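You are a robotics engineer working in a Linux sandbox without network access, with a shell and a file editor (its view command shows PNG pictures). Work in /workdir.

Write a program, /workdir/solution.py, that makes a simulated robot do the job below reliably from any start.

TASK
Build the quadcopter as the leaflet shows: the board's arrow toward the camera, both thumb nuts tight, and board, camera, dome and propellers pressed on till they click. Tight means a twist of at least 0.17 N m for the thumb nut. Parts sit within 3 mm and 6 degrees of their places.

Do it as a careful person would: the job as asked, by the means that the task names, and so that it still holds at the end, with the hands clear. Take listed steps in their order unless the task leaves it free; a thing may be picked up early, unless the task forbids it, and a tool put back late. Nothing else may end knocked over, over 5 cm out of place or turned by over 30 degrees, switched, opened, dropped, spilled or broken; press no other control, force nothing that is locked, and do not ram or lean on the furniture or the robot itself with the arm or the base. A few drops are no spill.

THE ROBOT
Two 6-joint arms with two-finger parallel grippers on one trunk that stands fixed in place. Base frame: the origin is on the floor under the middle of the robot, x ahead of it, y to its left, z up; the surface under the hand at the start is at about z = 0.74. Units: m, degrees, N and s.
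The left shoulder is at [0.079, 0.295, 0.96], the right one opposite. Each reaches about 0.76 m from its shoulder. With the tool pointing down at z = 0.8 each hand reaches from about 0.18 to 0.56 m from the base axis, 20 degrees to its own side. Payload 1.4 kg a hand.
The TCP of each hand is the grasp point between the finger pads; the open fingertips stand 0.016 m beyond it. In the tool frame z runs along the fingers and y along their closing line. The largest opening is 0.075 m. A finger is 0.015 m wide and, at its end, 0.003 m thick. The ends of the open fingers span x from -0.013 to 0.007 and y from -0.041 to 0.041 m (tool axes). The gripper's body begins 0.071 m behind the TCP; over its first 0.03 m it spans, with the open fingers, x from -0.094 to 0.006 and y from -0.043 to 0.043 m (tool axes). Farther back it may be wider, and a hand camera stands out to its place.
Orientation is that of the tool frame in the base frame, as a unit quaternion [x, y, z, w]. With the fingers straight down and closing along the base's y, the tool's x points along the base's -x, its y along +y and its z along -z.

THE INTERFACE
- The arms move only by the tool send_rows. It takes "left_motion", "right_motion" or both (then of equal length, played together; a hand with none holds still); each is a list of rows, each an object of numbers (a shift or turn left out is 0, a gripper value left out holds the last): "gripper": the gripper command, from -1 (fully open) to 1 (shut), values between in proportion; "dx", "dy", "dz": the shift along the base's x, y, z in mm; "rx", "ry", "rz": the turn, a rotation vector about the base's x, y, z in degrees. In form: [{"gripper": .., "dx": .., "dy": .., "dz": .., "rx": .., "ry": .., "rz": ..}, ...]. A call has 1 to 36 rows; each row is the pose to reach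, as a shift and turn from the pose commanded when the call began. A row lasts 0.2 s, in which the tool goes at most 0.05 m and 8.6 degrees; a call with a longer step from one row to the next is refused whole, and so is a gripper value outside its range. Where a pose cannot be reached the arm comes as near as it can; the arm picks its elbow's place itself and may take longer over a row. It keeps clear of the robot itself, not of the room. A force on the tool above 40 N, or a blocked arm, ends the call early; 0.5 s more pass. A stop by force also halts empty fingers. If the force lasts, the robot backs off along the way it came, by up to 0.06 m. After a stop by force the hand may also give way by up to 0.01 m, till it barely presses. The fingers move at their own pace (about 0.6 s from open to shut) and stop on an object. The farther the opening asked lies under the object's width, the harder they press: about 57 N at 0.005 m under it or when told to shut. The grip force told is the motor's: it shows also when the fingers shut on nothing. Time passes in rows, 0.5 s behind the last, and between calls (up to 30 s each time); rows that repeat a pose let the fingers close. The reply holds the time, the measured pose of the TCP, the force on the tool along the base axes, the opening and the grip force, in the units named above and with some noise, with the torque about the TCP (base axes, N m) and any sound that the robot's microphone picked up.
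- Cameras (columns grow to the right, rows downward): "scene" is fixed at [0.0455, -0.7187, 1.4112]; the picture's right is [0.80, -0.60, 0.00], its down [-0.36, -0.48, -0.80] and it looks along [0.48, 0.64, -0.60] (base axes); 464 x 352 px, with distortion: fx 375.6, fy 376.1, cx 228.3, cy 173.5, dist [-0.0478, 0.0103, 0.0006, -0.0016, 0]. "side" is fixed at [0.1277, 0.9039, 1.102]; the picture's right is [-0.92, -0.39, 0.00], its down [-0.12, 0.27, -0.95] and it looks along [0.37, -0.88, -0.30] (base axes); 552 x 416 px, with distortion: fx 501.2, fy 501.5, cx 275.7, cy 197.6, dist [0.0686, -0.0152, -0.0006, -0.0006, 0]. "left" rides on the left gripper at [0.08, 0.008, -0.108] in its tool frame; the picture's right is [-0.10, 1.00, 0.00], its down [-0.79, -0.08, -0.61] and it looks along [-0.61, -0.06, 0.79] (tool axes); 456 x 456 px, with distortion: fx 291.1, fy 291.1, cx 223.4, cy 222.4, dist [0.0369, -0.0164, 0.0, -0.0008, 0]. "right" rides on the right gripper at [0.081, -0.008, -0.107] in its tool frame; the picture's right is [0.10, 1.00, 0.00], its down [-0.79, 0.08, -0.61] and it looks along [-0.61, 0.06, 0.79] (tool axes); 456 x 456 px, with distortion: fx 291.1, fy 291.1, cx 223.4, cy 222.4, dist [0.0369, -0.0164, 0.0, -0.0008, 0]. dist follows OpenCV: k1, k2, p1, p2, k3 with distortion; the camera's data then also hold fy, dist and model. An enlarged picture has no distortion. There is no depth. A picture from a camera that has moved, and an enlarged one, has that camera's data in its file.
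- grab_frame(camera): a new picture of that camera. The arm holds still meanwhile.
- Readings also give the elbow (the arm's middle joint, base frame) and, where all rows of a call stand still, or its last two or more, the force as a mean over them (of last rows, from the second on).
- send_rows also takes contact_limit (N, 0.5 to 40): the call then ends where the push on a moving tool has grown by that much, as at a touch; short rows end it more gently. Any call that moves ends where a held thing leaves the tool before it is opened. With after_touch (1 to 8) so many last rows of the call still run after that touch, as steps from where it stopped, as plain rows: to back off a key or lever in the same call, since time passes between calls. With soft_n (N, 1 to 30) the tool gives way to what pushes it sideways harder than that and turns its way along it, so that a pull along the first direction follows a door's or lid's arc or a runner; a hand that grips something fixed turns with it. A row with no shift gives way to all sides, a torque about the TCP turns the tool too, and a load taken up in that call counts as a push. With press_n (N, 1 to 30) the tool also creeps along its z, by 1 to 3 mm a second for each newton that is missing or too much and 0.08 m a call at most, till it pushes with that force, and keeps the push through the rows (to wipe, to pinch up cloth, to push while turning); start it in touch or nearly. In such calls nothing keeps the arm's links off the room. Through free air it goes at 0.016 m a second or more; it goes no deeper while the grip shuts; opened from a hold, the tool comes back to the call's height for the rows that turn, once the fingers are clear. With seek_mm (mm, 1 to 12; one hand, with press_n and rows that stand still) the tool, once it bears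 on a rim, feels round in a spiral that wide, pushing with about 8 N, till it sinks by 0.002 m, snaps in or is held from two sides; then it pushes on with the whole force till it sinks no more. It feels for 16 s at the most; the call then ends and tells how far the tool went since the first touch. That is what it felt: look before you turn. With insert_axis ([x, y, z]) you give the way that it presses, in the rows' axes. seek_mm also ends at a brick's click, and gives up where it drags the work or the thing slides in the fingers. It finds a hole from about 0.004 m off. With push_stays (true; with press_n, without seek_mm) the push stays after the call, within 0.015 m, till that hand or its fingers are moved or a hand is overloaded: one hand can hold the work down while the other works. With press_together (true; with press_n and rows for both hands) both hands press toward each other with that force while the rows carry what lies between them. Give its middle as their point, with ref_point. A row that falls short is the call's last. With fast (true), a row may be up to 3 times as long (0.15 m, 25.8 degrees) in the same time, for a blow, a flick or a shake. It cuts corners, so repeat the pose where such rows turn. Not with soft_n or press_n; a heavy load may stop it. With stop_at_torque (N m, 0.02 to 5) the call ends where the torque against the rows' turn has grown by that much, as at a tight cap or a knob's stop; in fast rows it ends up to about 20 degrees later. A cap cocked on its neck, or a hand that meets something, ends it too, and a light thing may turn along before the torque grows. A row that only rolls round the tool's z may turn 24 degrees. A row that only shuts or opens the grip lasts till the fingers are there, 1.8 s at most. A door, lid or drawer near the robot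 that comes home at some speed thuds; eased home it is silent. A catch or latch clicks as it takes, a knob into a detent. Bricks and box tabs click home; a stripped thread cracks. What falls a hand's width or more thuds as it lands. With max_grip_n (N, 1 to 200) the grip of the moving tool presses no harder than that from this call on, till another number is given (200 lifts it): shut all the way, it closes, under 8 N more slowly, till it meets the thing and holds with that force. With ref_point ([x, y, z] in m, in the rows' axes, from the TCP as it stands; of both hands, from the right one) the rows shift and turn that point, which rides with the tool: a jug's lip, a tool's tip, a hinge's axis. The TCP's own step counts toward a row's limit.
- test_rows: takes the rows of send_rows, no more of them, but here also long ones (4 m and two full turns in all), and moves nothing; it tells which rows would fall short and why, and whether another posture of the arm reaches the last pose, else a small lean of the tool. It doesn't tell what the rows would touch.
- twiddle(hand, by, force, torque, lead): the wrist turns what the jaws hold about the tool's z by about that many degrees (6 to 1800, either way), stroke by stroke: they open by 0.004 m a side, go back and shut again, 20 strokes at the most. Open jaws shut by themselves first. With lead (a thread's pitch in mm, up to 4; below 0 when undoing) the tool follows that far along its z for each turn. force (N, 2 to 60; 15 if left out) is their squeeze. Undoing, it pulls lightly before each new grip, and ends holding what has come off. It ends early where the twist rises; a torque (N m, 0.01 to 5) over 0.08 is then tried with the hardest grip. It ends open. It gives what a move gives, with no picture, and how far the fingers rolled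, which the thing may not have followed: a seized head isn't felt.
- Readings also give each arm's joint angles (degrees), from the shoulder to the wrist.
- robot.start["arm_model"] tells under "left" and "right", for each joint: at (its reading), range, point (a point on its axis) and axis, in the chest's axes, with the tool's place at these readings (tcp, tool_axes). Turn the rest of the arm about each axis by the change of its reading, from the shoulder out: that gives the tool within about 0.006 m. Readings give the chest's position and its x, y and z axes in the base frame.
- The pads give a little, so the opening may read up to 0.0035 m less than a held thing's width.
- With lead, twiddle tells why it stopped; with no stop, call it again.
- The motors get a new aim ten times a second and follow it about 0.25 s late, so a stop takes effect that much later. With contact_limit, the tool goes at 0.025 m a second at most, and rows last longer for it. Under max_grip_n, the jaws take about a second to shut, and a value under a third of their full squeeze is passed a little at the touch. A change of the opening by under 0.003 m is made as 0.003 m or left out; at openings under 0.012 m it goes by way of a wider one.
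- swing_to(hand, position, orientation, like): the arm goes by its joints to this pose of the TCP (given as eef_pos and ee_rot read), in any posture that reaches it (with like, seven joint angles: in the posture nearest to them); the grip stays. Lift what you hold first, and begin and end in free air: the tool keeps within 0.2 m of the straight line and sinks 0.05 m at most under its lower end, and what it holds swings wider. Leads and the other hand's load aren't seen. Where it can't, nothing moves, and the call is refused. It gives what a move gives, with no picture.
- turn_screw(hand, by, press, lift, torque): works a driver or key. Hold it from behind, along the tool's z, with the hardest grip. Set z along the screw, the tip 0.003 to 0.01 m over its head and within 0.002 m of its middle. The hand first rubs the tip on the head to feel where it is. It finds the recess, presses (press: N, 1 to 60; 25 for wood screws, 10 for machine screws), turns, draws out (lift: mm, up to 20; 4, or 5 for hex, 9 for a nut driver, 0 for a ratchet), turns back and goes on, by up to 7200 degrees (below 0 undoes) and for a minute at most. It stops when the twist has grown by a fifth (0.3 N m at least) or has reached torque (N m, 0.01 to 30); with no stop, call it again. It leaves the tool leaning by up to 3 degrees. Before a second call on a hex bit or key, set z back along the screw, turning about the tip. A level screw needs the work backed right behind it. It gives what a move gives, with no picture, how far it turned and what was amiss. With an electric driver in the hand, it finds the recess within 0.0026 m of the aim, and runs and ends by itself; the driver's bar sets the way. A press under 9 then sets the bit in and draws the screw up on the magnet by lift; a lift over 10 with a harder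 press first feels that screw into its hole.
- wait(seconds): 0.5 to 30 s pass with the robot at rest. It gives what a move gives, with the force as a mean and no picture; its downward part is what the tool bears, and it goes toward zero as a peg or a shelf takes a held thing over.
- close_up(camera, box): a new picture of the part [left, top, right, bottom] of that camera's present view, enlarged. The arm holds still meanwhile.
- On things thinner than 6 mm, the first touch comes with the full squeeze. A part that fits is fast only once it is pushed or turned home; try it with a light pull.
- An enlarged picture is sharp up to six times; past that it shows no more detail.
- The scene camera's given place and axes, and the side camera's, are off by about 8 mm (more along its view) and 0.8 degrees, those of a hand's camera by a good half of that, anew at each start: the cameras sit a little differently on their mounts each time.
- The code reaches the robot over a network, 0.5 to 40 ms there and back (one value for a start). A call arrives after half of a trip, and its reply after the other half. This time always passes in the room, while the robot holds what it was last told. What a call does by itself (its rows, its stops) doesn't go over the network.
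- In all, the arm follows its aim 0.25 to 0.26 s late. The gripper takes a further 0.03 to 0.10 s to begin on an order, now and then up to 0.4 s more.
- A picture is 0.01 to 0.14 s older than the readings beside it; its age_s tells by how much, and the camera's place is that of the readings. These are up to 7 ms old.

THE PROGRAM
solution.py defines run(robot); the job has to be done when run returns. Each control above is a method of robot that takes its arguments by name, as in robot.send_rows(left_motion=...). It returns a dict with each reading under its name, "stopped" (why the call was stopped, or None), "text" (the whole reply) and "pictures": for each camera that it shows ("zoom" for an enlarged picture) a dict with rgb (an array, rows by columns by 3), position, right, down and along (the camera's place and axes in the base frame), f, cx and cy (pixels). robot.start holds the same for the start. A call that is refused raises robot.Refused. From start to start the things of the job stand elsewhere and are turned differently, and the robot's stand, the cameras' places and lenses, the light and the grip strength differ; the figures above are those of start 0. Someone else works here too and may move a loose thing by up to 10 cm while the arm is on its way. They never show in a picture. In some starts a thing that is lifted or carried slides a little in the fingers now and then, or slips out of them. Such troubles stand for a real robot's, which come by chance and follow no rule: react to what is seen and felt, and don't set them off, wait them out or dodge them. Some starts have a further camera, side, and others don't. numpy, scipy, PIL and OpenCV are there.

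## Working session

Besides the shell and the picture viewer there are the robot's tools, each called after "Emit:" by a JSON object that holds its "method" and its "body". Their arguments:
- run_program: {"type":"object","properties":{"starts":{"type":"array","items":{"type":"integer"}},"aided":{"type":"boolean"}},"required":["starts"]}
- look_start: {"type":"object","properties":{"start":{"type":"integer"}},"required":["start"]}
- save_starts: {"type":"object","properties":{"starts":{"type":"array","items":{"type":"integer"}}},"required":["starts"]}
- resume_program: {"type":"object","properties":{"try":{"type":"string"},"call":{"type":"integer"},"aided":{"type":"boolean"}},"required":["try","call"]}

Start 0 reads:
t: 0.0
left_eef_pos: [0.3305, 0.2181, 0.9621]
left_ee_rot: [-0.001, 1.0, 0.003, 0.0]
left_force: [0.5, -0.2, 0.9]
left_torque: [-0.02, -0.01, -0.05]
left_width: 0.0751
left_grasp_force: 0.0
left_joint angles: [14.7, 11.6, 0.0, 95.8, 72.6, 90.3, 14.8]
left_elbow: [0.1309, 0.2809, 1.2189]
right_eef_pos: [0.2558, -0.0934, 1.0101]
right_ee_rot: [-0.001, 1.0, 0.002, -0.002]
right_force: [-0.4, -0.1, 0.4]
right_torque: [0.07, -0.01, 0.01]
right_width: 0.0751
right_grasp_force: 0.1
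right_joint angles: [40.6, 10.0, 0.0, 86.8, 83.2, 89.7, 40.5]
right_elbow: [0.11, -0.2569, 1.2202]
chest position: [0.0001, -0.0, 0.9602]
chest axes: [[1.0, -0.0004, 0.0], [0.0004, 1.0, 0.0], [0.0, 0.0, 1.0]]
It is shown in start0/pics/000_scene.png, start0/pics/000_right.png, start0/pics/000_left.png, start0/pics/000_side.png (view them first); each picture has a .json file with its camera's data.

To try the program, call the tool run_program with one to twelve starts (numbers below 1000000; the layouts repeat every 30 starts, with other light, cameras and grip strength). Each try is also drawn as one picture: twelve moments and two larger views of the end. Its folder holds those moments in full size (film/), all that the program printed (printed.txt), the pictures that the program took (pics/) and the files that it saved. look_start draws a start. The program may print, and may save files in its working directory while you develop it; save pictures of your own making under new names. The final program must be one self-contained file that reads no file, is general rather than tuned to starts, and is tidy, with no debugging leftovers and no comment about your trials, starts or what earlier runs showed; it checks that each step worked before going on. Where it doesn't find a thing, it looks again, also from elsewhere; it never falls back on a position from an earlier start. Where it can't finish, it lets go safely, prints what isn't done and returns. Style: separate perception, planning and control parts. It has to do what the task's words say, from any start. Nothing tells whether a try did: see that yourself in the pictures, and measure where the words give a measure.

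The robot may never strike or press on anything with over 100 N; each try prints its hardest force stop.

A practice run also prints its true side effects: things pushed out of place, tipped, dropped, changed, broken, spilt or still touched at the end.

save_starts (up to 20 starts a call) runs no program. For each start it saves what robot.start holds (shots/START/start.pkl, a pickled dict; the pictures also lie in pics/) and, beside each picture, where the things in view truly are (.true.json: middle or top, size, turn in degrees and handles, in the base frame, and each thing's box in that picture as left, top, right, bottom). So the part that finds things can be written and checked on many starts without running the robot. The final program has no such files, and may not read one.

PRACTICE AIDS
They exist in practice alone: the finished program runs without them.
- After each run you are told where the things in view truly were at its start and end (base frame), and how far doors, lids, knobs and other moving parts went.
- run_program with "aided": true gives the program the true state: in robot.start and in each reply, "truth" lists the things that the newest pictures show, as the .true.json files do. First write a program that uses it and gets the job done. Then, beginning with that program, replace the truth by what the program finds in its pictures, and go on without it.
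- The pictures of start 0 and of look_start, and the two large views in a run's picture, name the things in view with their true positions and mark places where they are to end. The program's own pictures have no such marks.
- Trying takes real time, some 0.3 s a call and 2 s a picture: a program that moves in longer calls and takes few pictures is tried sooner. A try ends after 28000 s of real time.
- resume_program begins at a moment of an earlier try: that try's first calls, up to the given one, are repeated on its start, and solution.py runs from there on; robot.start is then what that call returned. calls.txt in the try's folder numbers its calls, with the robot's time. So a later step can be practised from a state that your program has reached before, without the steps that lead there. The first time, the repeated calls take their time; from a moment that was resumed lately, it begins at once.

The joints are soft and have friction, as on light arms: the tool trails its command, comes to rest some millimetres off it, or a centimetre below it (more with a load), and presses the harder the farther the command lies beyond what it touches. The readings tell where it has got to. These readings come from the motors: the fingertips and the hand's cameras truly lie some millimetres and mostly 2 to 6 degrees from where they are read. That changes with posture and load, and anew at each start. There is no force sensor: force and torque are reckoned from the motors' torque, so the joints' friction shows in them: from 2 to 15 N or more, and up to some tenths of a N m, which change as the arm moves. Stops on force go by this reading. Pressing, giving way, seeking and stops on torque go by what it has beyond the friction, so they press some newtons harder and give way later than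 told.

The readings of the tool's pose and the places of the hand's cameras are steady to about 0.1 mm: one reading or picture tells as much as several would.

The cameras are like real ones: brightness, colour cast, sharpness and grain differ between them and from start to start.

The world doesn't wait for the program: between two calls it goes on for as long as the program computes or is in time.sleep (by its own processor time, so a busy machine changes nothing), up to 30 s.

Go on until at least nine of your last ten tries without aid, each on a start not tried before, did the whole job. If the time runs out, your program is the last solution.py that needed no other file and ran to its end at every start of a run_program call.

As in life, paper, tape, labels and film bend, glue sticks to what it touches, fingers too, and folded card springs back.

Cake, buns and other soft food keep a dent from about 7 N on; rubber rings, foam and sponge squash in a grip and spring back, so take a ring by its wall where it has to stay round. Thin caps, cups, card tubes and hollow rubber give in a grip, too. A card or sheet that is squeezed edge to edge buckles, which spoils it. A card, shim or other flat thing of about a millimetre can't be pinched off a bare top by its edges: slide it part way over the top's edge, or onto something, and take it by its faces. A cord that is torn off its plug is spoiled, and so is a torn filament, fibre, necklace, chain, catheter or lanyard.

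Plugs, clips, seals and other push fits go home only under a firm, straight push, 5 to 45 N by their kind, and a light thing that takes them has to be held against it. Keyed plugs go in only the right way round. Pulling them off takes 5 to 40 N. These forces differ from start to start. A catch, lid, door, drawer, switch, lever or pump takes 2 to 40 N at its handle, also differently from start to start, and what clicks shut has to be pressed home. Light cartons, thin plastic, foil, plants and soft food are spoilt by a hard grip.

```bash
cd /workdir; ls -laR . | head -50; for f in start0/pics/*.json; do echo $f; cat $f; echo; done; nproc; free -g; python3 -c "import cv2, numpy, scipy; print(cv2.__version__, numpy.__version__, scipy.__version__)"
```

```text
.:
total 16
drwxr-xr-x  4 agent agent 4096 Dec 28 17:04 .
drwxr-xr-x 22 root  root  4096 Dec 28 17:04 ..
drwxr-xr-x  2 agent agent 4096 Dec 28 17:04 pics
drwxr-xr-x  3 agent agent 4096 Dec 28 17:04 start0

./pics:
total 8
drwxr-xr-x 2 agent agent 4096 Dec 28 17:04 .
drwxr-xr-x 4 agent agent 4096 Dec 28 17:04 ..

./start0:
total 12
drwxr-xr-x 3 agent agent 4096 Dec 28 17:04 .
drwxr-xr-x 4 agent agent 4096 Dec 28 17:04 ..
drwxr-xr-x 2 agent agent 4096 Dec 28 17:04 pics

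./start0/pics:
total 1224
drwxr-xr-x 2 agent agent   4096 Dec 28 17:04 .
drwxr-xr-x 3 agent agent   4096 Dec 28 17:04 ..
-rw-r--r-- 1 agent agent    275 Jan  1  1970 000_left.json
-rw-r--r-- 1 agent agent 275442 Jan  1  1970 000_left.png
-rw-r--r-- 1 agent agent    275 Jan  1  1970 000_right.json
-rw-r--r-- 1 agent agent 269852 Jan  1  1970 000_right.png
-rw-r--r-- 1 agent agent    277 Jan  1  1970 000_scene.json
-rw-r--r-- 1 agent agent 278531 Jan  1  1970 000_scene.png
-rw-r--r-- 1 agent agent    278 Jan  1  1970 000_side.json
-rw-r--r-- 1 agent agent 395099 Jan  1  1970 000_side.png
start0/pics/000_left.json
{"position": [0.2497, 0.2257, 1.0689], "right": [0.0962, 0.9954, 0.0055], "down": [0.7869, -0.0794, 0.6119], "along": [0.6094, -0.0545, -0.7909], "f": 291.1, "cx": 223.4, "cy": 222.4, "fy": 291.1, "dist": [0.0369, -0.0164, 0.0, -0.0008, 0], "model": "radial", "age_s": 0.029}
start0/pics/000_right.json
{"position": [0.1748, -0.1023, 1.1177], "right": [-0.0981, 0.9951, 0.0048], "down": [0.7895, 0.0749, 0.6092], "along": [0.6058, 0.0635, -0.7931], "f": 291.1, "cx": 223.4, "cy": 222.4, "fy": 291.1, "dist": [0.0369, -0.0164, 0.0, -0.0008, 0], "model": "radial", "age_s": 0.042}
start0/pics/000_scene.json
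{"position": [0.0455, -0.7187, 1.4112], "right": [0.8012, -0.5984, 0.0], "down": [-0.3575, -0.4787, -0.8019], "along": [0.4799, 0.6425, -0.5974], "f": 375.6, "cx": 228.3, "cy": 173.5, "fy": 376.1, "dist": [-0.0478, 0.0103, 0.0006, -0.0016, 0], "model": "radial", "age_s": 0.09}
start0/pics/000_side.json
{"position": [0.1277, 0.9039, 1.102], "right": [-0.9196, -0.3928, 0.0], "down": [-0.1171, 0.2742, -0.9545], "along": [0.3749, -0.8778, -0.2982], "f": 501.2, "cx": 275.7, "cy": 197.6, "fy": 501.5, "dist": [0.0686, -0.0152, -0.0006, -0.0006, 0], "model": "radial", "age_s": 0.061}
2
               total        used        free      shared  buff/cache   available
Mem:               3           0           3           0           0           3
Swap:              0           0           0
4.12.0 2.3.5 1.16.1
```

View /workdir/start0/pics/000_scene.png

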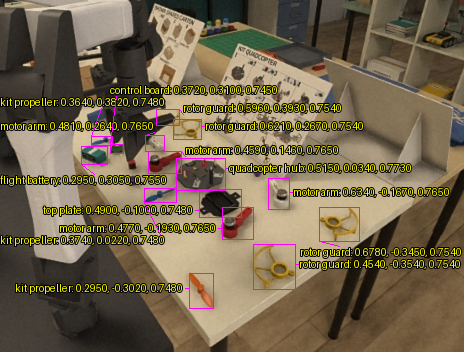

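View /workdir/start0/pics/000_right.png

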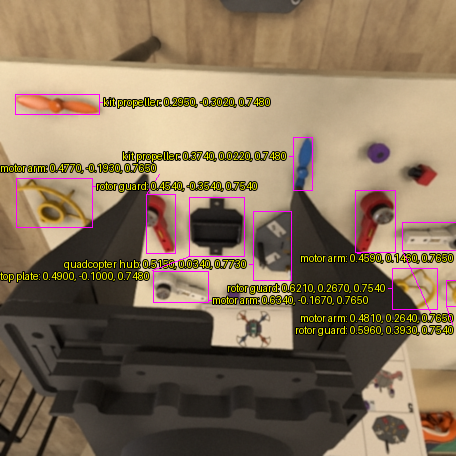

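View /workdir/start0/pics/000_left.png

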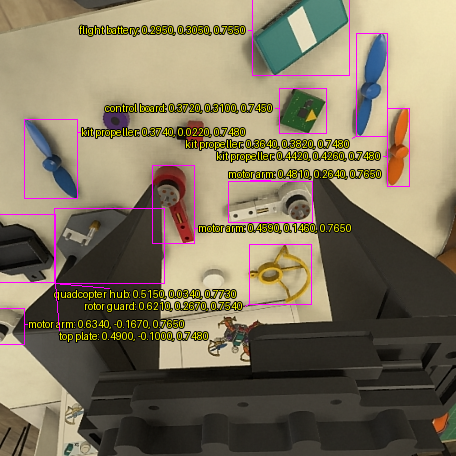

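View /workdir/start0/pics/000_side.png

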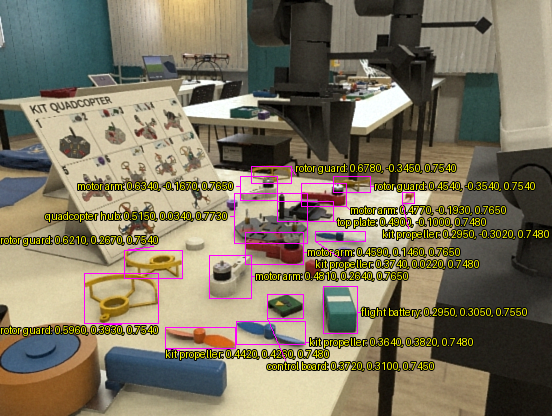

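Emit:
{"method": "save_starts", "body": {"starts": [0,1,2,3,4,5,6,7,8,9,10,11,12,13,14,15,16,17,18,19]}}

```text
shots/0: start.pkl, pics/000_scene.true.json, pics/000_right.true.json, pics/000_left.true.json, pics/000_side.true.json
shots/1: start.pkl, pics/000_scene.true.json, pics/000_right.true.json, pics/000_left.true.json, pics/000_side.true.json
shots/2: start.pkl, pics/000_scene.true.json, pics/000_right.true.json, pics/000_left.true.json, pics/000_side.true.json
shots/3: start.pkl, pics/000_scene.true.json, pics/000_right.true.json, pics/000_left.true.json, pics/000_side.true.json
shots/4: start.pkl, pics/000_scene.true.json, pics/000_right.true.json, pics/000_left.true.json, pics/000_side.true.json
shots/5: start.pkl, pics/000_scene.true.json, pics/000_right.true.json, pics/000_left.true.json, pics/000_side.true.json
shots/6: start.pkl, pics/000_scene.true.json, pics/000_right.true.json, pics/000_left.true.json, pics/000_side.true.json
shots/7: start.pkl, pics/000_scene.true.json, pics/000_right.true.json, pics/000_left.true.json, pics/000_side.true.json
shots/8: start.pkl, pics/000_scene.true.json, pics/000_right.true.json, pics/000_left.true.json, pics/000_side.true.json
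shots/9: start.pkl, pics/000_scene.true.json, pics/000_right.true.json, pics/000_left.true.json, pics/000_side.true.json
shots/10: start.pkl, pics/000_scene.true.json, pics/000_right.true.json, pics/000_left.true.json, pics/000_side.true.json
shots/11: start.pkl, pics/000_scene.true.json, pics/000_right.true.json, pics/000_left.true.json, pics/000_side.true.json
shots/12: start.pkl, pics/000_scene.true.json, pics/000_right.true.json, pics/000_left.true.json, pics/000_side.true.json
shots/13: start.pkl, pics/000_scene.true.json, pics/000_right.true.json, pics/000_left.true.json, pics/000_side.true.json
shots/14: start.pkl, pics/000_scene.true.json, pics/000_right.true.json, pics/000_left.true.json, pics/000_side.true.json
shots/15: start.pkl, pics/000_scene.true.json, pics/000_right.true.json, pics/000_left.true.json, pics/000_side.true.json
shots/16: start.pkl, pics/000_scene.true.json, pics/000_right.true.json, pics/000_left.true.json, pics/000_side.true.json
shots/17: start.pkl, pics/000_scene.true.json, pics/000_right.true.json, pics/000_left.true.json, pics/000_side.true.json
shots/18: start.pkl, pics/000_scene.true.json, pics/000_right.true.json, pics/000_left.true.json, pics/000_side.true.json
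shots/19: start.pkl, pics/000_scene.true.json, pics/000_right.true.json, pics/000_left.true.json, pics/000_side.true.json
```

Emit:
{"method": "save_starts", "body": {"starts": [20,21,22,23,24,25,26,27,28,29]}}

```text
shots/20: start.pkl, pics/000_scene.true.json, pics/000_right.true.json, pics/000_left.true.json, pics/000_side.true.json
shots/21: start.pkl, pics/000_scene.true.json, pics/000_right.true.json, pics/000_left.true.json, pics/000_side.true.json
shots/22: start.pkl, pics/000_scene.true.json, pics/000_right.true.json, pics/000_left.true.json, pics/000_side.true.json
shots/23: start.pkl, pics/000_scene.true.json, pics/000_right.true.json, pics/000_left.true.json, pics/000_side.true.json
shots/24: start.pkl, pics/000_scene.true.json, pics/000_right.true.json, pics/000_left.true.json, pics/000_side.true.json
shots/25: start.pkl, pics/000_scene.true.json, pics/000_right.true.json, pics/000_left.true.json, pics/000_side.true.json
shots/26: start.pkl, pics/000_scene.true.json, pics/000_right.true.json, pics/000_left.true.json, pics/000_side.true.json
shots/27: start.pkl, pics/000_scene.true.json, pics/000_right.true.json, pics/000_left.true.json, pics/000_side.true.json
shots/28: start.pkl, pics/000_scene.true.json, pics/000_right.true.json, pics/000_left.true.json, pics/000_side.true.json
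shots/29: start.pkl, pics/000_scene.true.json, pics/000_right.true.json, pics/000_left.true.json, pics/000_side.true.json
```

```bash
cd /workdir; ls shots/0 shots/0/pics; for c in scene right left side; do echo == $c; cat shots/0/pics/000_$c.true.json; echo; done; python3 -c "
import pickle
d=pickle.load(open('shots/0/start.pkl','rb'))
for k,v in d.items():
    if k=='pictures':
        for c,p in v.items(): print(c,{a:(b if a!='rgb' else b.shape) for a,b in p.items()})
    else: print(k,v)
"
```

```text
shots/0:
pics
start.pkl

shots/0/pics:
000_left.json
000_left.png
000_left.true.json
000_right.json
000_right.png
000_right.true.json
000_scene.json
000_scene.png
000_scene.true.json
000_side.json
000_side.png
000_side.true.json
== scene
{"time_s": 0.0, "things": [{"name": "quadcopter hub", "centre": [0.515, 0.034, 0.773], "size": [0.136, 0.136, 0.067], "yaw": 179.0, "tilt": 0, "foot_top_z": [0.74, 0.807], "box": [176, 158, 225, 190]}, {"name": "motor arm", "centre": [0.477, -0.193, 0.765], "size": [0.106, 0.041, 0.051], "yaw": -165.0, "tilt": 0, "foot_top_z": [0.74, 0.791], "box": [222, 207, 253, 239]}, {"name": "rotor guard", "centre": [0.454, -0.354, 0.754], "size": [0.094, 0.111, 0.028], "yaw": 132.0, "tilt": 0, "foot_top_z": [0.74, 0.768], "box": [253, 244, 295, 289]}, {"name": "motor arm", "centre": [0.459, 0.146, 0.765], "size": [0.106, 0.041, 0.051], "yaw": -178.0, "tilt": 0, "foot_top_z": [0.74, 0.791], "box": [148, 151, 181, 173]}, {"name": "rotor guard", "centre": [0.621, 0.267, 0.754], "size": [0.094, 0.111, 0.028], "yaw": 89.0, "tilt": 0, "foot_top_z": [0.74, 0.768], "box": [173, 119, 201, 139]}, {"name": "motor arm", "centre": [0.481, 0.264, 0.765], "size": [0.106, 0.041, 0.051], "yaw": 92.0, "tilt": 0, "foot_top_z": [0.74, 0.791], "box": [145, 135, 164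, 151]}, {"name": "rotor guard", "centre": [0.596, 0.393, 0.754], "size": [0.094, 0.111, 0.028], "yaw": -78.0, "tilt": 0, "foot_top_z": [0.74, 0.768], "box": [156, 109, 179, 125]}, {"name": "motor arm", "centre": [0.634, -0.167, 0.765], "size": [0.106, 0.041, 0.051], "yaw": -113.0, "tilt": 0, "foot_top_z": [0.74, 0.791], "box": [268, 178, 289, 209]}, {"name": "rotor guard", "centre": [0.678, -0.345, 0.754], "size": [0.094, 0.111, 0.028], "yaw": -71.0, "tilt": 0, "foot_top_z": [0.74, 0.768], "box": [319, 207, 359, 241]}, {"name": "top plate", "centre": [0.49, -0.1, 0.748], "size": [0.124, 0.088, 0.017], "yaw": 0.0, "tilt": 0, "foot_top_z": [0.74, 0.757], "box": [199, 189, 241, 217]}, {"name": "flight battery", "centre": [0.295, 0.305, 0.755], "size": [0.037, 0.074, 0.03], "yaw": 24.0, "tilt": 0, "foot_top_z": [0.74, 0.77], "box": [81, 146, 107, 164]}, {"name": "kit propeller", "centre": [0.295, -0.302, 0.748], "size": [0.1, 0.018, 0.016], "yaw": -96.0, "tilt": 0, "foot_top_z": [0.74, 0.756], "box": [189, 273, 213, 308]}, {"name": "kit propeller", "centre": [0.364, 0.382, 0.748], "size": [0.1, 0.018, 0.016], "yaw": 175.0, "tilt": 0, "foot_top_z": [0.74, 0.756], "box": [91, 136, 112, 145]}, {"name": "kit propeller", "centre": [0.442, 0.426, 0.748], "size": [0.1, 0.018, 0.016], "yaw": 1.0, "tilt": 0, "foot_top_z": [0.74, 0.756]}, {"name": "kit propeller", "centre": [0.374, 0.022, 0.748], "size": [0.1, 0.018, 0.016], "yaw": 3.0, "tilt": 0, "foot_top_z": [0.74, 0.756], "box": [144, 188, 176, 202]}, {"name": "control board", "centre": [0.372, 0.31, 0.745], "size": [0.036, 0.036, 0.011], "yaw": 150.0, "tilt": 0, "foot_top_z": [0.74, 0.75], "box": [110, 144, 123, 153]}]}
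== right
{"time_s": 0.0, "things": [{"name": "quadcopter hub", "centre": [0.515, 0.034, 0.773], "size": [0.136, 0.136, 0.067], "yaw": 179.0, "tilt": 0, "foot_top_z": [0.74, 0.807], "box": [253, 211, 291, 280]}, {"name": "motor arm", "centre": [0.477, -0.193, 0.765], "size": [0.106, 0.041, 0.051], "yaw": -165.0, "tilt": 0, "foot_top_z": [0.74, 0.791], "box": [146, 194, 175, 253]}, {"name": "rotor guard", "centre": [0.454, -0.354, 0.754], "size": [0.094, 0.111, 0.028], "yaw": 132.0, "tilt": 0, "foot_top_z": [0.74, 0.768], "box": [16, 178, 92, 227]}, {"name": "motor arm", "centre": [0.459, 0.146, 0.765], "size": [0.106, 0.041, 0.051], "yaw": -178.0, "tilt": 0, "foot_top_z": [0.74, 0.791], "box": [355, 190, 395, 252]}, {"name": "rotor guard", "centre": [0.621, 0.267, 0.754], "size": [0.094, 0.111, 0.028], "yaw": 89.0, "tilt": 0, "foot_top_z": [0.74, 0.768], "box": [392, 268, 437, 309]}, {"name": "motor arm", "centre": [0.481, 0.264, 0.765], "size": [0.106, 0.041, 0.051], "yaw": 92.0, "tilt": 0, "foot_top_z": [0.74, 0.791], "box": [402, 222, 458, 250]}, {"name": "rotor guard", "centre": [0.596, 0.393, 0.754], "size": [0.094, 0.111, 0.028], "yaw": -78.0, "tilt": 0, "foot_top_z": [0.74, 0.768], "box": [446, 280, 458, 306]}, {"name": "motor arm", "centre": [0.634, -0.167, 0.765], "size": [0.106, 0.041, 0.051], "yaw": -113.0, "tilt": 0, "foot_top_z": [0.74, 0.791], "box": [153, 271, 208, 302]}, {"name": "rotor guard", "centre": [0.678, -0.345, 0.754], "size": [0.094, 0.111, 0.028], "yaw": -71.0, "tilt": 0, "foot_top_z": [0.74, 0.768]}, {"name": "top plate", "centre": [0.49, -0.1, 0.748], "size": [0.124, 0.088, 0.017], "yaw": 0.0, "tilt": 0, "foot_top_z": [0.74, 0.757], "box": [189, 197, 244, 256]}, {"name": "flight battery", "centre": [0.295, 0.305, 0.755], "size": [0.037, 0.074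, 0.03], "yaw": 24.0, "tilt": 0, "foot_top_z": [0.74, 0.77]}, {"name": "kit propeller", "centre": [0.295, -0.302, 0.748], "size": [0.1, 0.018, 0.016], "yaw": -96.0, "tilt": 0, "foot_top_z": [0.74, 0.756], "box": [15, 94, 99, 114]}, {"name": "kit propeller", "centre": [0.364, 0.382, 0.748], "size": [0.1, 0.018, 0.016], "yaw": 175.0, "tilt": 0, "foot_top_z": [0.74, 0.756]}, {"name": "kit propeller", "centre": [0.442, 0.426, 0.748], "size": [0.1, 0.018, 0.016], "yaw": 1.0, "tilt": 0, "foot_top_z": [0.74, 0.756]}, {"name": "kit propeller", "centre": [0.374, 0.022, 0.748], "size": [0.1, 0.018, 0.016], "yaw": 3.0, "tilt": 0, "foot_top_z": [0.74, 0.756], "box": [293, 137, 312, 190]}, {"name": "control board", "centre": [0.372, 0.31, 0.745], "size": [0.036, 0.036, 0.011], "yaw": 150.0, "tilt": 0, "foot_top_z": [0.74, 0.75]}]}
== left
{"time_s": 0.0, "things": [{"name": "quadcopter hub", "centre": [0.515, 0.034, 0.773], "size": [0.136, 0.136, 0.067], "yaw": 179.0, "tilt": 0, "foot_top_z": [0.74, 0.807], "box": [54, 208, 164, 283]}, {"name": "motor arm", "centre": [0.477, -0.193, 0.765], "size": [0.106, 0.041, 0.051], "yaw": -165.0, "tilt": 0, "foot_top_z": [0.74, 0.791]}, {"name": "rotor guard", "centre": [0.454, -0.354, 0.754], "size": [0.094, 0.111, 0.028], "yaw": 132.0, "tilt": 0, "foot_top_z": [0.74, 0.768]}, {"name": "motor arm", "centre": [0.459, 0.146, 0.765], "size": [0.106, 0.041, 0.051], "yaw": -178.0, "tilt": 0, "foot_top_z": [0.74, 0.791], "box": [152, 165, 194, 243]}, {"name": "rotor guard", "centre": [0.621, 0.267, 0.754], "size": [0.094, 0.111, 0.028], "yaw": 89.0, "tilt": 0, "foot_top_z": [0.74, 0.768], "box": [249, 244, 311, 304]}, {"name": "motor arm", "centre": [0.481, 0.264, 0.765], "size": [0.106, 0.041, 0.051], "yaw": 92.0, "tilt": 0, "foot_top_z": [0.74, 0.791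], "box": [228, 181, 312, 222]}, {"name": "rotor guard", "centre": [0.596, 0.393, 0.754], "size": [0.094, 0.111, 0.028], "yaw": -78.0, "tilt": 0, "foot_top_z": [0.74, 0.768]}, {"name": "motor arm", "centre": [0.634, -0.167, 0.765], "size": [0.106, 0.041, 0.051], "yaw": -113.0, "tilt": 0, "foot_top_z": [0.74, 0.791], "box": [-12, 308, 24, 344]}, {"name": "rotor guard", "centre": [0.678, -0.345, 0.754], "size": [0.094, 0.111, 0.028], "yaw": -71.0, "tilt": 0, "foot_top_z": [0.74, 0.768]}, {"name": "top plate", "centre": [0.49, -0.1, 0.748], "size": [0.124, 0.088, 0.017], "yaw": 0.0, "tilt": 0, "foot_top_z": [0.74, 0.757], "box": [-12, 214, 55, 282]}, {"name": "flight battery", "centre": [0.295, 0.305, 0.755], "size": [0.037, 0.074, 0.03], "yaw": 24.0, "tilt": 0, "foot_top_z": [0.74, 0.77], "box": [252, -13, 349, 75]}, {"name": "kit propeller", "centre": [0.295, -0.302, 0.748], "size": [0.1, 0.018, 0.016], "yaw": -96.0, "tilt": 0, "foot_top_z": [0.74, 0.756]}, {"name": "kit propeller", "centre": [0.364, 0.382, 0.748], "size": [0.1, 0.018, 0.016], "yaw": 175.0, "tilt": 0, "foot_top_z": [0.74, 0.756], "box": [356, 33, 387, 136]}, {"name": "kit propeller", "centre": [0.442, 0.426, 0.748], "size": [0.1, 0.018, 0.016], "yaw": 1.0, "tilt": 0, "foot_top_z": [0.74, 0.756], "box": [387, 108, 409, 186]}, {"name": "kit propeller", "centre": [0.374, 0.022, 0.748], "size": [0.1, 0.018, 0.016], "yaw": 3.0, "tilt": 0, "foot_top_z": [0.74, 0.756], "box": [24, 119, 77, 198]}, {"name": "control board", "centre": [0.372, 0.31, 0.745], "size": [0.036, 0.036, 0.011], "yaw": 150.0, "tilt": 0, "foot_top_z": [0.74, 0.75], "box": [279, 88, 326, 133]}]}
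== side
{"time_s": 0.0, "things": [{"name": "quadcopter hub", "centre": [0.515, 0.034, 0.773], "size": [0.136, 0.136, 0.067], "yaw": 179.0, "tilt": 0, "foot_top_z": [0.74, 0.807], "box": [234, 193, 307, 243]}, {"name": "motor arm", "centre": [0.477, -0.193, 0.765], "size": [0.106, 0.041, 0.051], "yaw": -165.0, "tilt": 0, "foot_top_z": [0.74, 0.791], "box": [301, 183, 346, 206]}, {"name": "rotor guard", "centre": [0.454, -0.354, 0.754], "size": [0.094, 0.111, 0.028], "yaw": 132.0, "tilt": 0, "foot_top_z": [0.74, 0.768], "box": [333, 176, 370, 192]}, {"name": "motor arm", "centre": [0.459, 0.146, 0.765], "size": [0.106, 0.041, 0.051], "yaw": -178.0, "tilt": 0, "foot_top_z": [0.74, 0.791], "box": [245, 232, 303, 264]}, {"name": "rotor guard", "centre": [0.621, 0.267, 0.754], "size": [0.094, 0.111, 0.028], "yaw": 89.0, "tilt": 0, "foot_top_z": [0.74, 0.768], "box": [124, 250, 182, 278]}, {"name": "motor arm", "centre": [0.481, 0.264, 0.765], "size": [0.106, 0.041, 0.051], "yaw": 92.0, "tilt": 0, "foot_top_z": [0.74, 0.791], "box": [209, 255, 251, 298]}, {"name": "rotor guard", "centre": [0.596, 0.393, 0.754], "size": [0.094, 0.111, 0.028], "yaw": -78.0, "tilt": 0, "foot_top_z": [0.74, 0.768], "box": [84, 273, 158, 323]}, {"name": "motor arm", "centre": [0.634, -0.167, 0.765], "size": [0.106, 0.041, 0.051], "yaw": -113.0, "tilt": 0, "foot_top_z": [0.74, 0.791], "box": [240, 176, 277, 200]}, {"name": "rotor guard", "centre": [0.678, -0.345, 0.754], "size": [0.094, 0.111, 0.028], "yaw": -71.0, "tilt": 0, "foot_top_z": [0.74, 0.768], "box": [251, 166, 291, 183]}, {"name": "top plate", "centre": [0.49, -0.1, 0.748], "size": [0.124, 0.088, 0.017], "yaw": 0.0, "tilt": 0, "foot_top_z": [0.74, 0.757], "box": [277, 201, 333, 221]}, {"name": "flight battery", "centre": [0.295, 0.305, 0.755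], "size": [0.037, 0.074, 0.03], "yaw": 24.0, "tilt": 0, "foot_top_z": [0.74, 0.77], "box": [323, 286, 357, 333]}, {"name": "kit propeller", "centre": [0.295, -0.302, 0.748], "size": [0.1, 0.018, 0.016], "yaw": -96.0, "tilt": 0, "foot_top_z": [0.74, 0.756], "box": [402, 192, 414, 203]}, {"name": "kit propeller", "centre": [0.364, 0.382, 0.748], "size": [0.1, 0.018, 0.016], "yaw": 175.0, "tilt": 0, "foot_top_z": [0.74, 0.756], "box": [236, 321, 305, 344]}, {"name": "kit propeller", "centre": [0.442, 0.426, 0.748], "size": [0.1, 0.018, 0.016], "yaw": 1.0, "tilt": 0, "foot_top_z": [0.74, 0.756], "box": [165, 327, 235, 348]}, {"name": "kit propeller", "centre": [0.374, 0.022, 0.748], "size": [0.1, 0.018, 0.016], "yaw": 3.0, "tilt": 0, "foot_top_z": [0.74, 0.756], "box": [315, 231, 365, 241]}, {"name": "control board", "centre": [0.372, 0.31, 0.745], "size": [0.036, 0.036, 0.011], "yaw": 150.0, "tilt": 0, "foot_top_z": [0.74, 0.75], "box": [267, 294, 303, 318]}]}
stopped None
text t: 0.0
left_eef_pos: [0.3305, 0.2181, 0.9621]
left_ee_rot: [-0.001, 1.0, 0.003, 0.0]
left_force: [0.5, -0.2, 0.9]
left_torque: [-0.02, -0.01, -0.05]
left_width: 0.0751
left_grasp_force: 0.0
left_joint angles: [14.7, 11.6, 0.0, 95.8, 72.6, 90.3, 14.8]
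left_elbow: [0.1309, 0.2809, 1.2189]
right_eef_pos: [0.2558, -0.0934, 1.0101]
right_ee_rot: [-0.001, 1.0, 0.002, -0.002]
right_force: [-0.4, -0.1, 0.4]
right_torque: [0.07, -0.01, 0.01]
right_width: 0.0751
right_grasp_force: 0.1
right_joint angles: [40.6, 10.0, 0.0, 86.8, 83.2, 89.7, 40.5]
right_elbow: [0.11, -0.2569, 1.2202]
chest position: [0.0001, -0.0, 0.9602]
chest axes: [[1.0, -0.0004, 0.0], [0.0004, 1.0, 0.0], [0.0, 0.0, 1.0]]
t 0.0
left_eef_pos [0.3305, 0.2181, 0.9621]
left_ee_rot [-0.001, 1.0, 0.003, 0.0]
left_force [0.5, -0.2, 0.9]
left_torque [-0.02, -0.01, -0.05]
left_width 0.0751
left_grasp_force 0.0
left_joint angles [14.7, 11.6, 0.0, 95.8, 72.6, 90.3, 14.8]
left_elbow [0.1309, 0.2809, 1.2189]
right_eef_pos [0.2558, -0.0934, 1.0101]
right_ee_rot [-0.001, 1.0, 0.002, -0.002]
right_force [-0.4, -0.1, 0.4]
right_torque [0.07, -0.01, 0.01]
right_width 0.0751
right_grasp_force 0.1
right_joint angles [40.6, 10.0, 0.0, 86.8, 83.2, 89.7, 40.5]
right_elbow [0.11, -0.2569, 1.2202]
chest position [0.0001, -0.0, 0.9602]
chest axes [[1.0, -0.0004, 0.0], [0.0004, 1.0, 0.0], [0.0, 0.0, 1.0]]
scene {'position': array([ 0.0455, -0.7187,  1.4112]), 'right': array([ 0.8012, -0.5984,  0.    ]), 'down': array([-0.3575, -0.4787, -0.8019]), 'along': array([ 0.4799,  0.6425, -0.5974]), 'f': 375.6, 'cx': 228.3, 'cy': 173.5, 'fy': 376.1, 'dist': array([-0.0478,  0.0103,  0.0006, -0.0016,  0.    ]), 'model': 'radial', 'age_s': 0.09, 'rgb': (352, 464, 3)}
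right {'position': array([ 0.1748, -0.1023,  1.1177]), 'right': array([-0.0981,  0.9951,  0.0048]), 'down': array([0.7895, 0.0749, 0.6092]), 'along': array([ 0.6058,  0.0635, -0.7931]), 'f': 291.1, 'cx': 223.4, 'cy': 222.4, 'fy': 291.1, 'dist': array([ 0.0369, -0.0164,  0.    , -0.0008,  0.    ]), 'model': 'radial', 'age_s': 0.042, 'rgb': (456, 456, 3)}
left {'position': array([0.2497, 0.2257, 1.0689]), 'right': array([0.0962, 0.9954, 0.0055]), 'down': array([ 0.7869, -0.0794,  0.6119]), 'along': array([ 0.6094, -0.0545, -0.7909]), 'f': 291.1, 'cx': 223.4, 'cy': 222.4, 'fy': 291.1, 'dist': array([ 0.0369, -0.0164,  0.    , -0.0008,  0.    ]), 'model': 'radial', 'age_s': 0.029, 'rgb': (456, 456, 3)}
side {'position': array([0.1277, 0.9039, 1.102 ]), 'right': array([-0.9196, -0.3928,  0.    ]), 'down': array([-0.1171,  0.2742, -0.9545]), 'along': array([ 0.3749, -0.8778, -0.2982]), 'f': 501.2, 'cx': 275.7, 'cy': 197.6, 'fy': 501.5, 'dist': array([ 0.0686, -0.0152, -0.0006, -0.0006,  0.    ]), 'model': 'radial', 'age_s': 0.061, 'rgb': (416, 552, 3)}
arm_model {'left': {'at': [14.71, 11.62, 0.0, 95.84, 72.57, 90.32, 14.81], 'range': [[-148.0, 173.0], [-88.0, 118.0], [0.0, 0.0], [2.0, 175.0], [-88.0, 88.0], [2.0, 178.0], [-118.0, 118.0]], 'point': [[0.06, 0.3, -0.0409], [0.0793, 0.2949, 0.0], [0.0793, 0.2949, 0.0], [0.1308, 0.2814, 0.2586], [0.3743, 0.2175, 0.2423], [0.4124, 0.2075, 0.1683], [0.3742, 0.2177, 0.133]], 'axis': [[0.0, 0.0, -1.0], [0.2539, 0.9672, 0.0], [0.0, 0.0, 0.0], [0.2539, 0.9672, 0.0], [0.2539, 0.9672, 0.0], [0.9672, -0.2539, -0.0006], [-0.0008, -0.0055, 1.0]], 'slides': [False, False, False, False, False, False, False], 'tcp': [0.3304, 0.2184, 0.002], 'tool_axes': [[-1.0, -0.0018, -0.0008], [-0.0018, 1.0, 0.0055], [0.0008, 0.0055, -1.0]]}, 'right': {'at':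 [40.62, 10.05, 0.0, 86.8, 83.15, 89.68, 40.54], 'range': [[-148.0, 173.0], [-88.0, 118.0], [0.0, 0.0], [2.0, 175.0], [-88.0, 88.0], [2.0, 178.0], [-118.0, 118.0]], 'point': [[0.06, -0.3, -0.0409], [0.0752, -0.287, 0.0], [0.0752, -0.287, 0.0], [0.1101, -0.257, 0.26], [0.3002, -0.0939, 0.2903], [0.3302, -0.0682, 0.2163], [0.3001, -0.0938, 0.181]], 'axis': [[0.0, 0.0, 1.0], [-0.6511, 0.759, 0.0], [0.0, 0.0, 0.0], [-0.6511, 0.759, 0.0], [-0.6511, 0.759, 0.0], [-0.759, -0.6511, -0.0001], [-0.0035, 0.0042, -1.0]], 'slides': [False, False, False, False, False, False, False], 'tcp': [0.2556, -0.0933, 0.0502], 'tool_axes': [[-1.0, -0.0014, 0.0035], [-0.0013, 1.0, 0.0042], [-0.0035, 0.0042, -1.0]]}}
```

```bash
cd /workdir; mkdir -p dev v; cat > dev/tile.py <<'E'
import sys, cv2, numpy as np
def tile(ims, cols, scale=1):
    ims=[cv2.resize(i,None,fx=scale,fy=scale,interpolation=cv2.INTER_CUBIC if scale>1 else cv2.INTER_AREA) for i in ims]
    h=max(i.shape[0] for i in ims); w=max(i.shape[1] for i in ims)
    rows=(len(ims)+cols-1)//cols
    out=np.zeros((rows*h,cols*w,3),np.uint8)
    for k,i in enumerate(ims):
        out[k//cols*h:k//cols*h+i.shape[0], k%cols*w:k%cols*w+i.shape[1]]=i
    return out
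if __name__=='__main__':
    out,cols,scale=sys.argv[1],int(sys.argv[2]),float(sys.argv[3])
    cv2.imwrite(out,tile([cv2.imread(f) for f in sys.argv[4:]],cols,scale))
E
python3 dev/tile.py v/a.png 2 1.8 shots/0/pics/000_{scene,side,left,right}.png; python3 dev/tile.py v/b.png 3 1.2 shots/{1,2,3,4,5,6,7,8,9}/pics/000_scene.png; ls shots/*/pics/000_side.png | wc -l
```

```text
30
```

View /workdir/v/a.png

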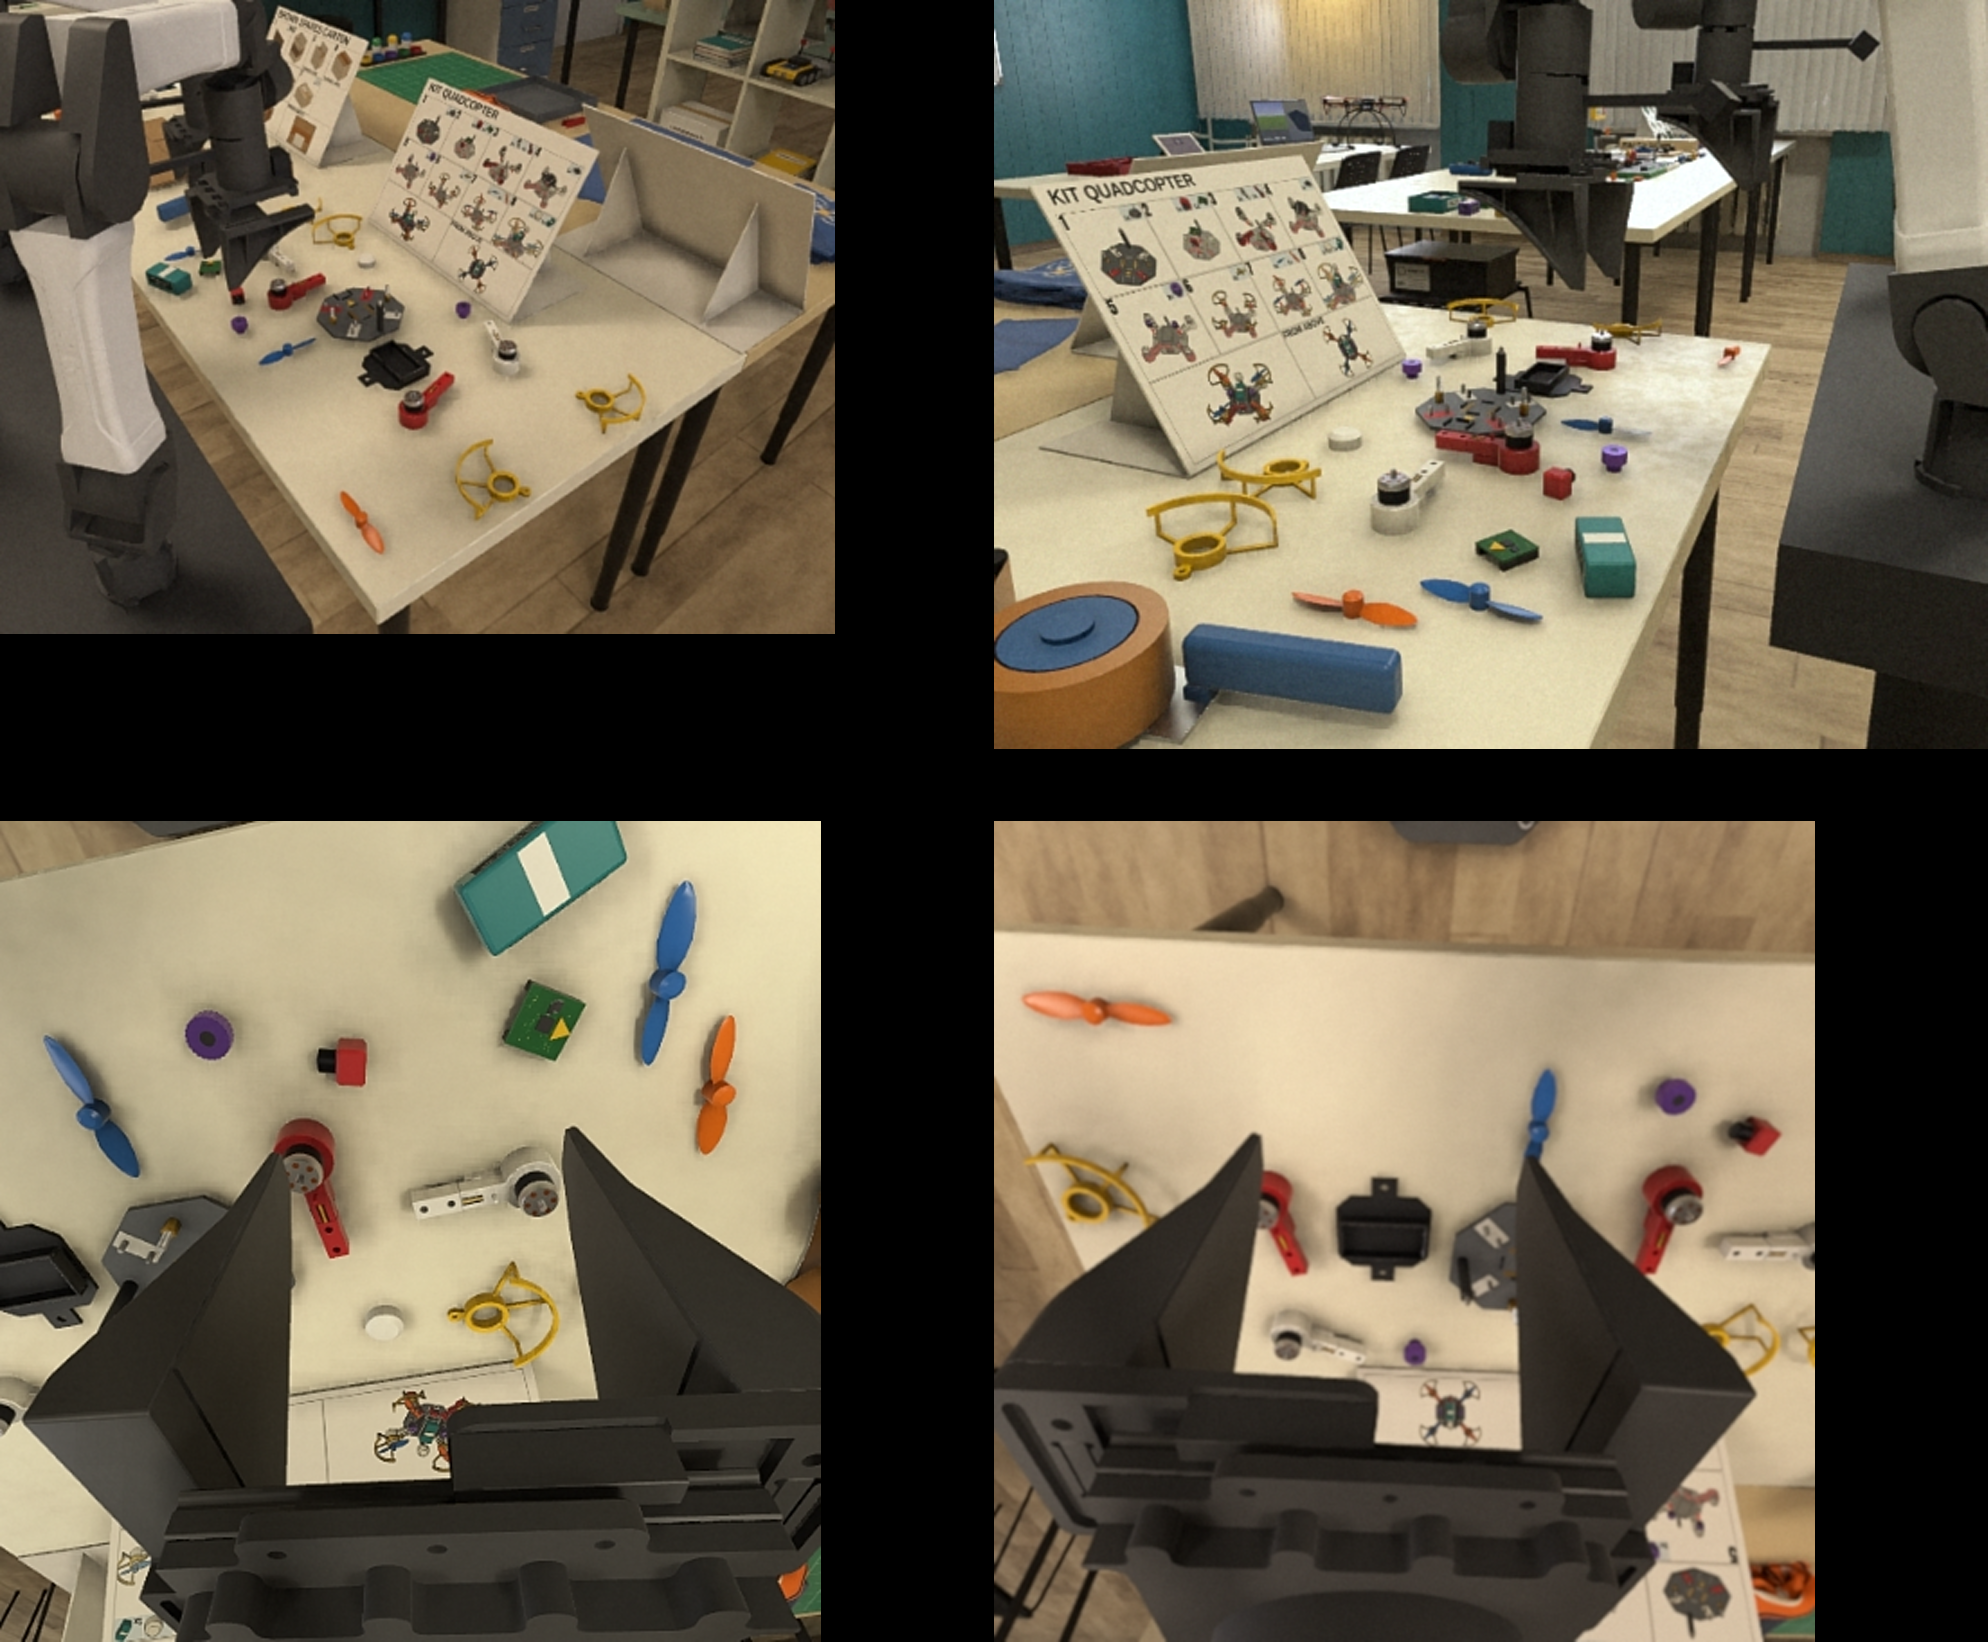

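View /workdir/v/b.png

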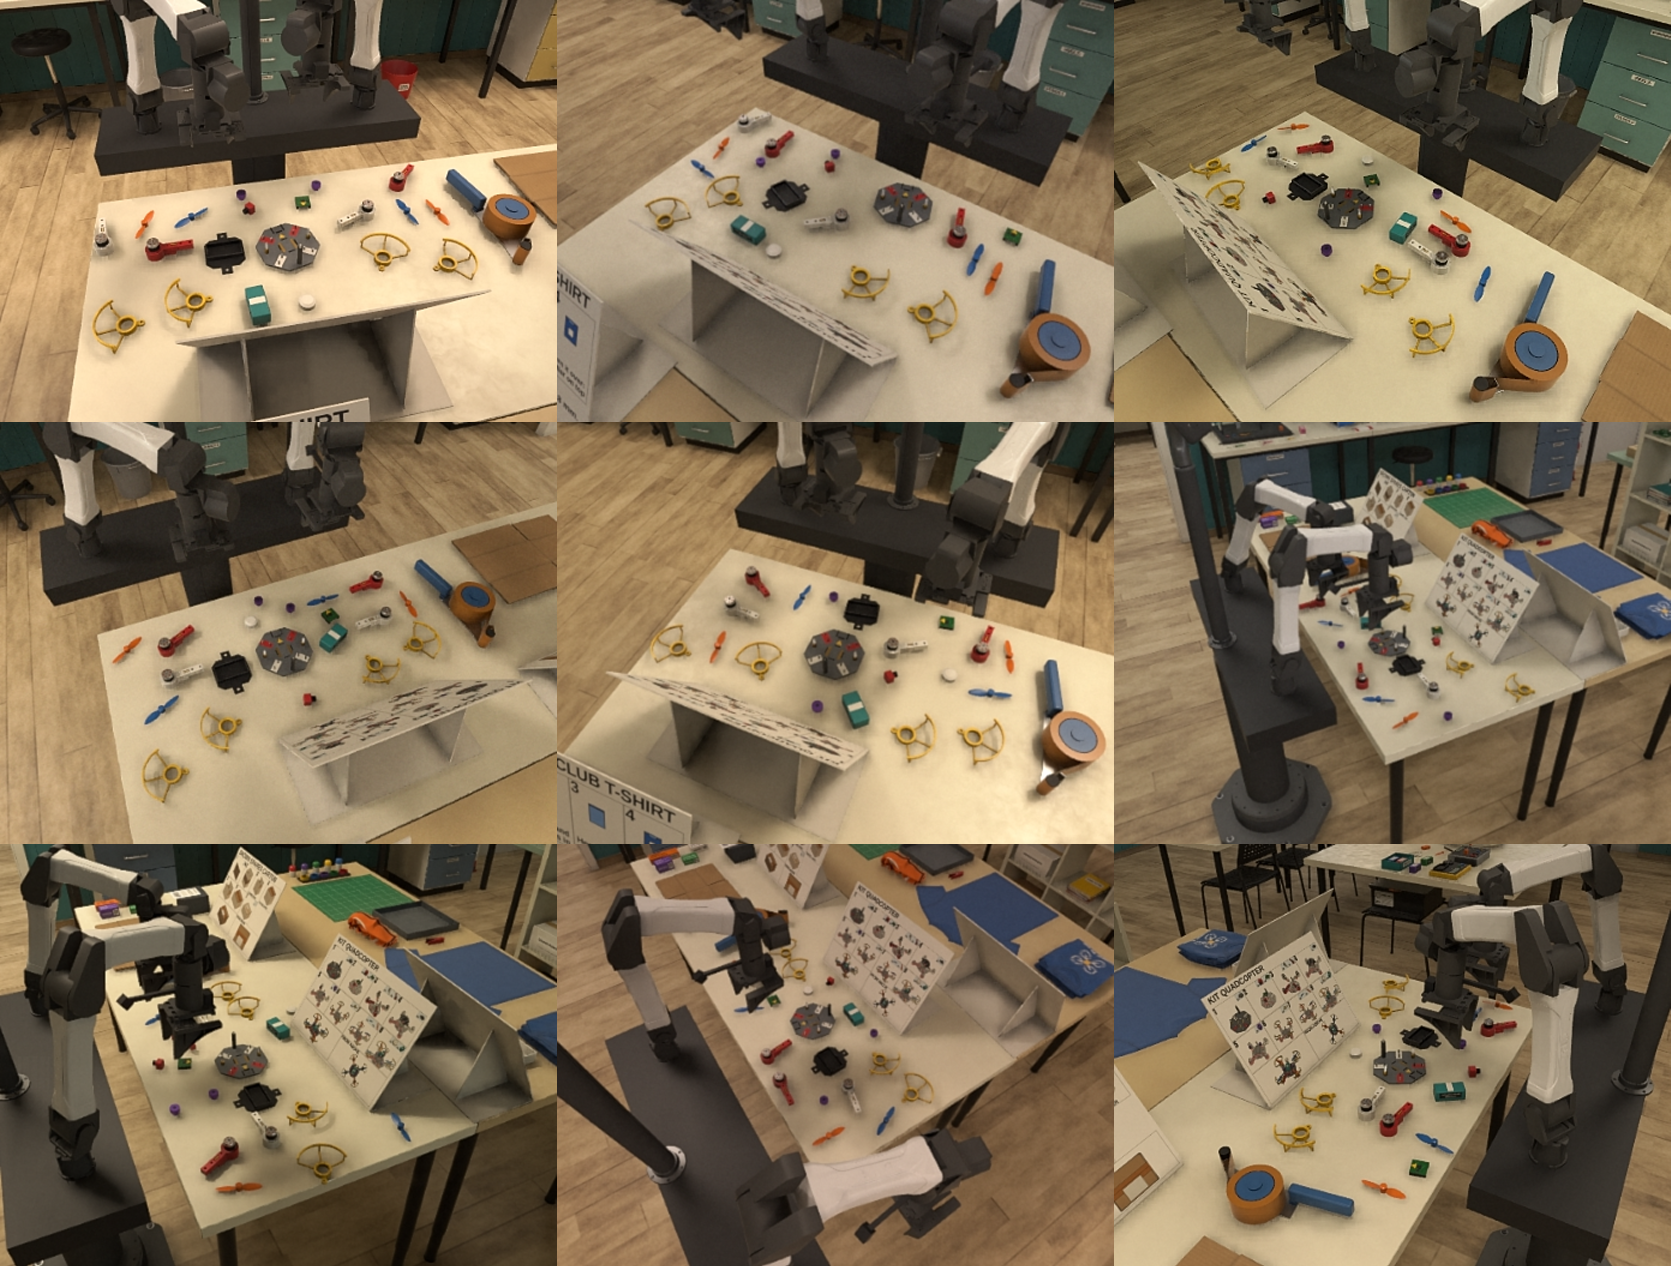

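```bash
cd /workdir; cat > solution.py <<'E'
import numpy as np, cv2, pickle
def run(robot):
    k=0
    def cu(cam,box,name):
        r=robot.close_up(camera=cam,box=box)
        p=r['pictures']['zoom']
        print(name,{a:(b if a!='rgb' else b.shape) for a,b in p.items()}, r['t'])
        cv2.imwrite(name+'.png',p['rgb'][:,:,::-1])
        return r
    r=cu('side',[10,80,240,270],'leaf')
    print(r['text']); print(r.keys())
    cu('side',[30,105,120,175],'l1')
    cu('side',[100,95,200,165],'l2')
    cu('side',[60,150,150,220],'l3')
    cu('side',[130,130,220,200],'l4')
    cu('side',[90,190,180,260],'l5')
    cu('side',[150,160,240,230],'l6')
    cu('side',[225,180,315,250],'hub')
    cu('scene',[170,145,230,200],'hub2')
E
```

```text
(no output)
```

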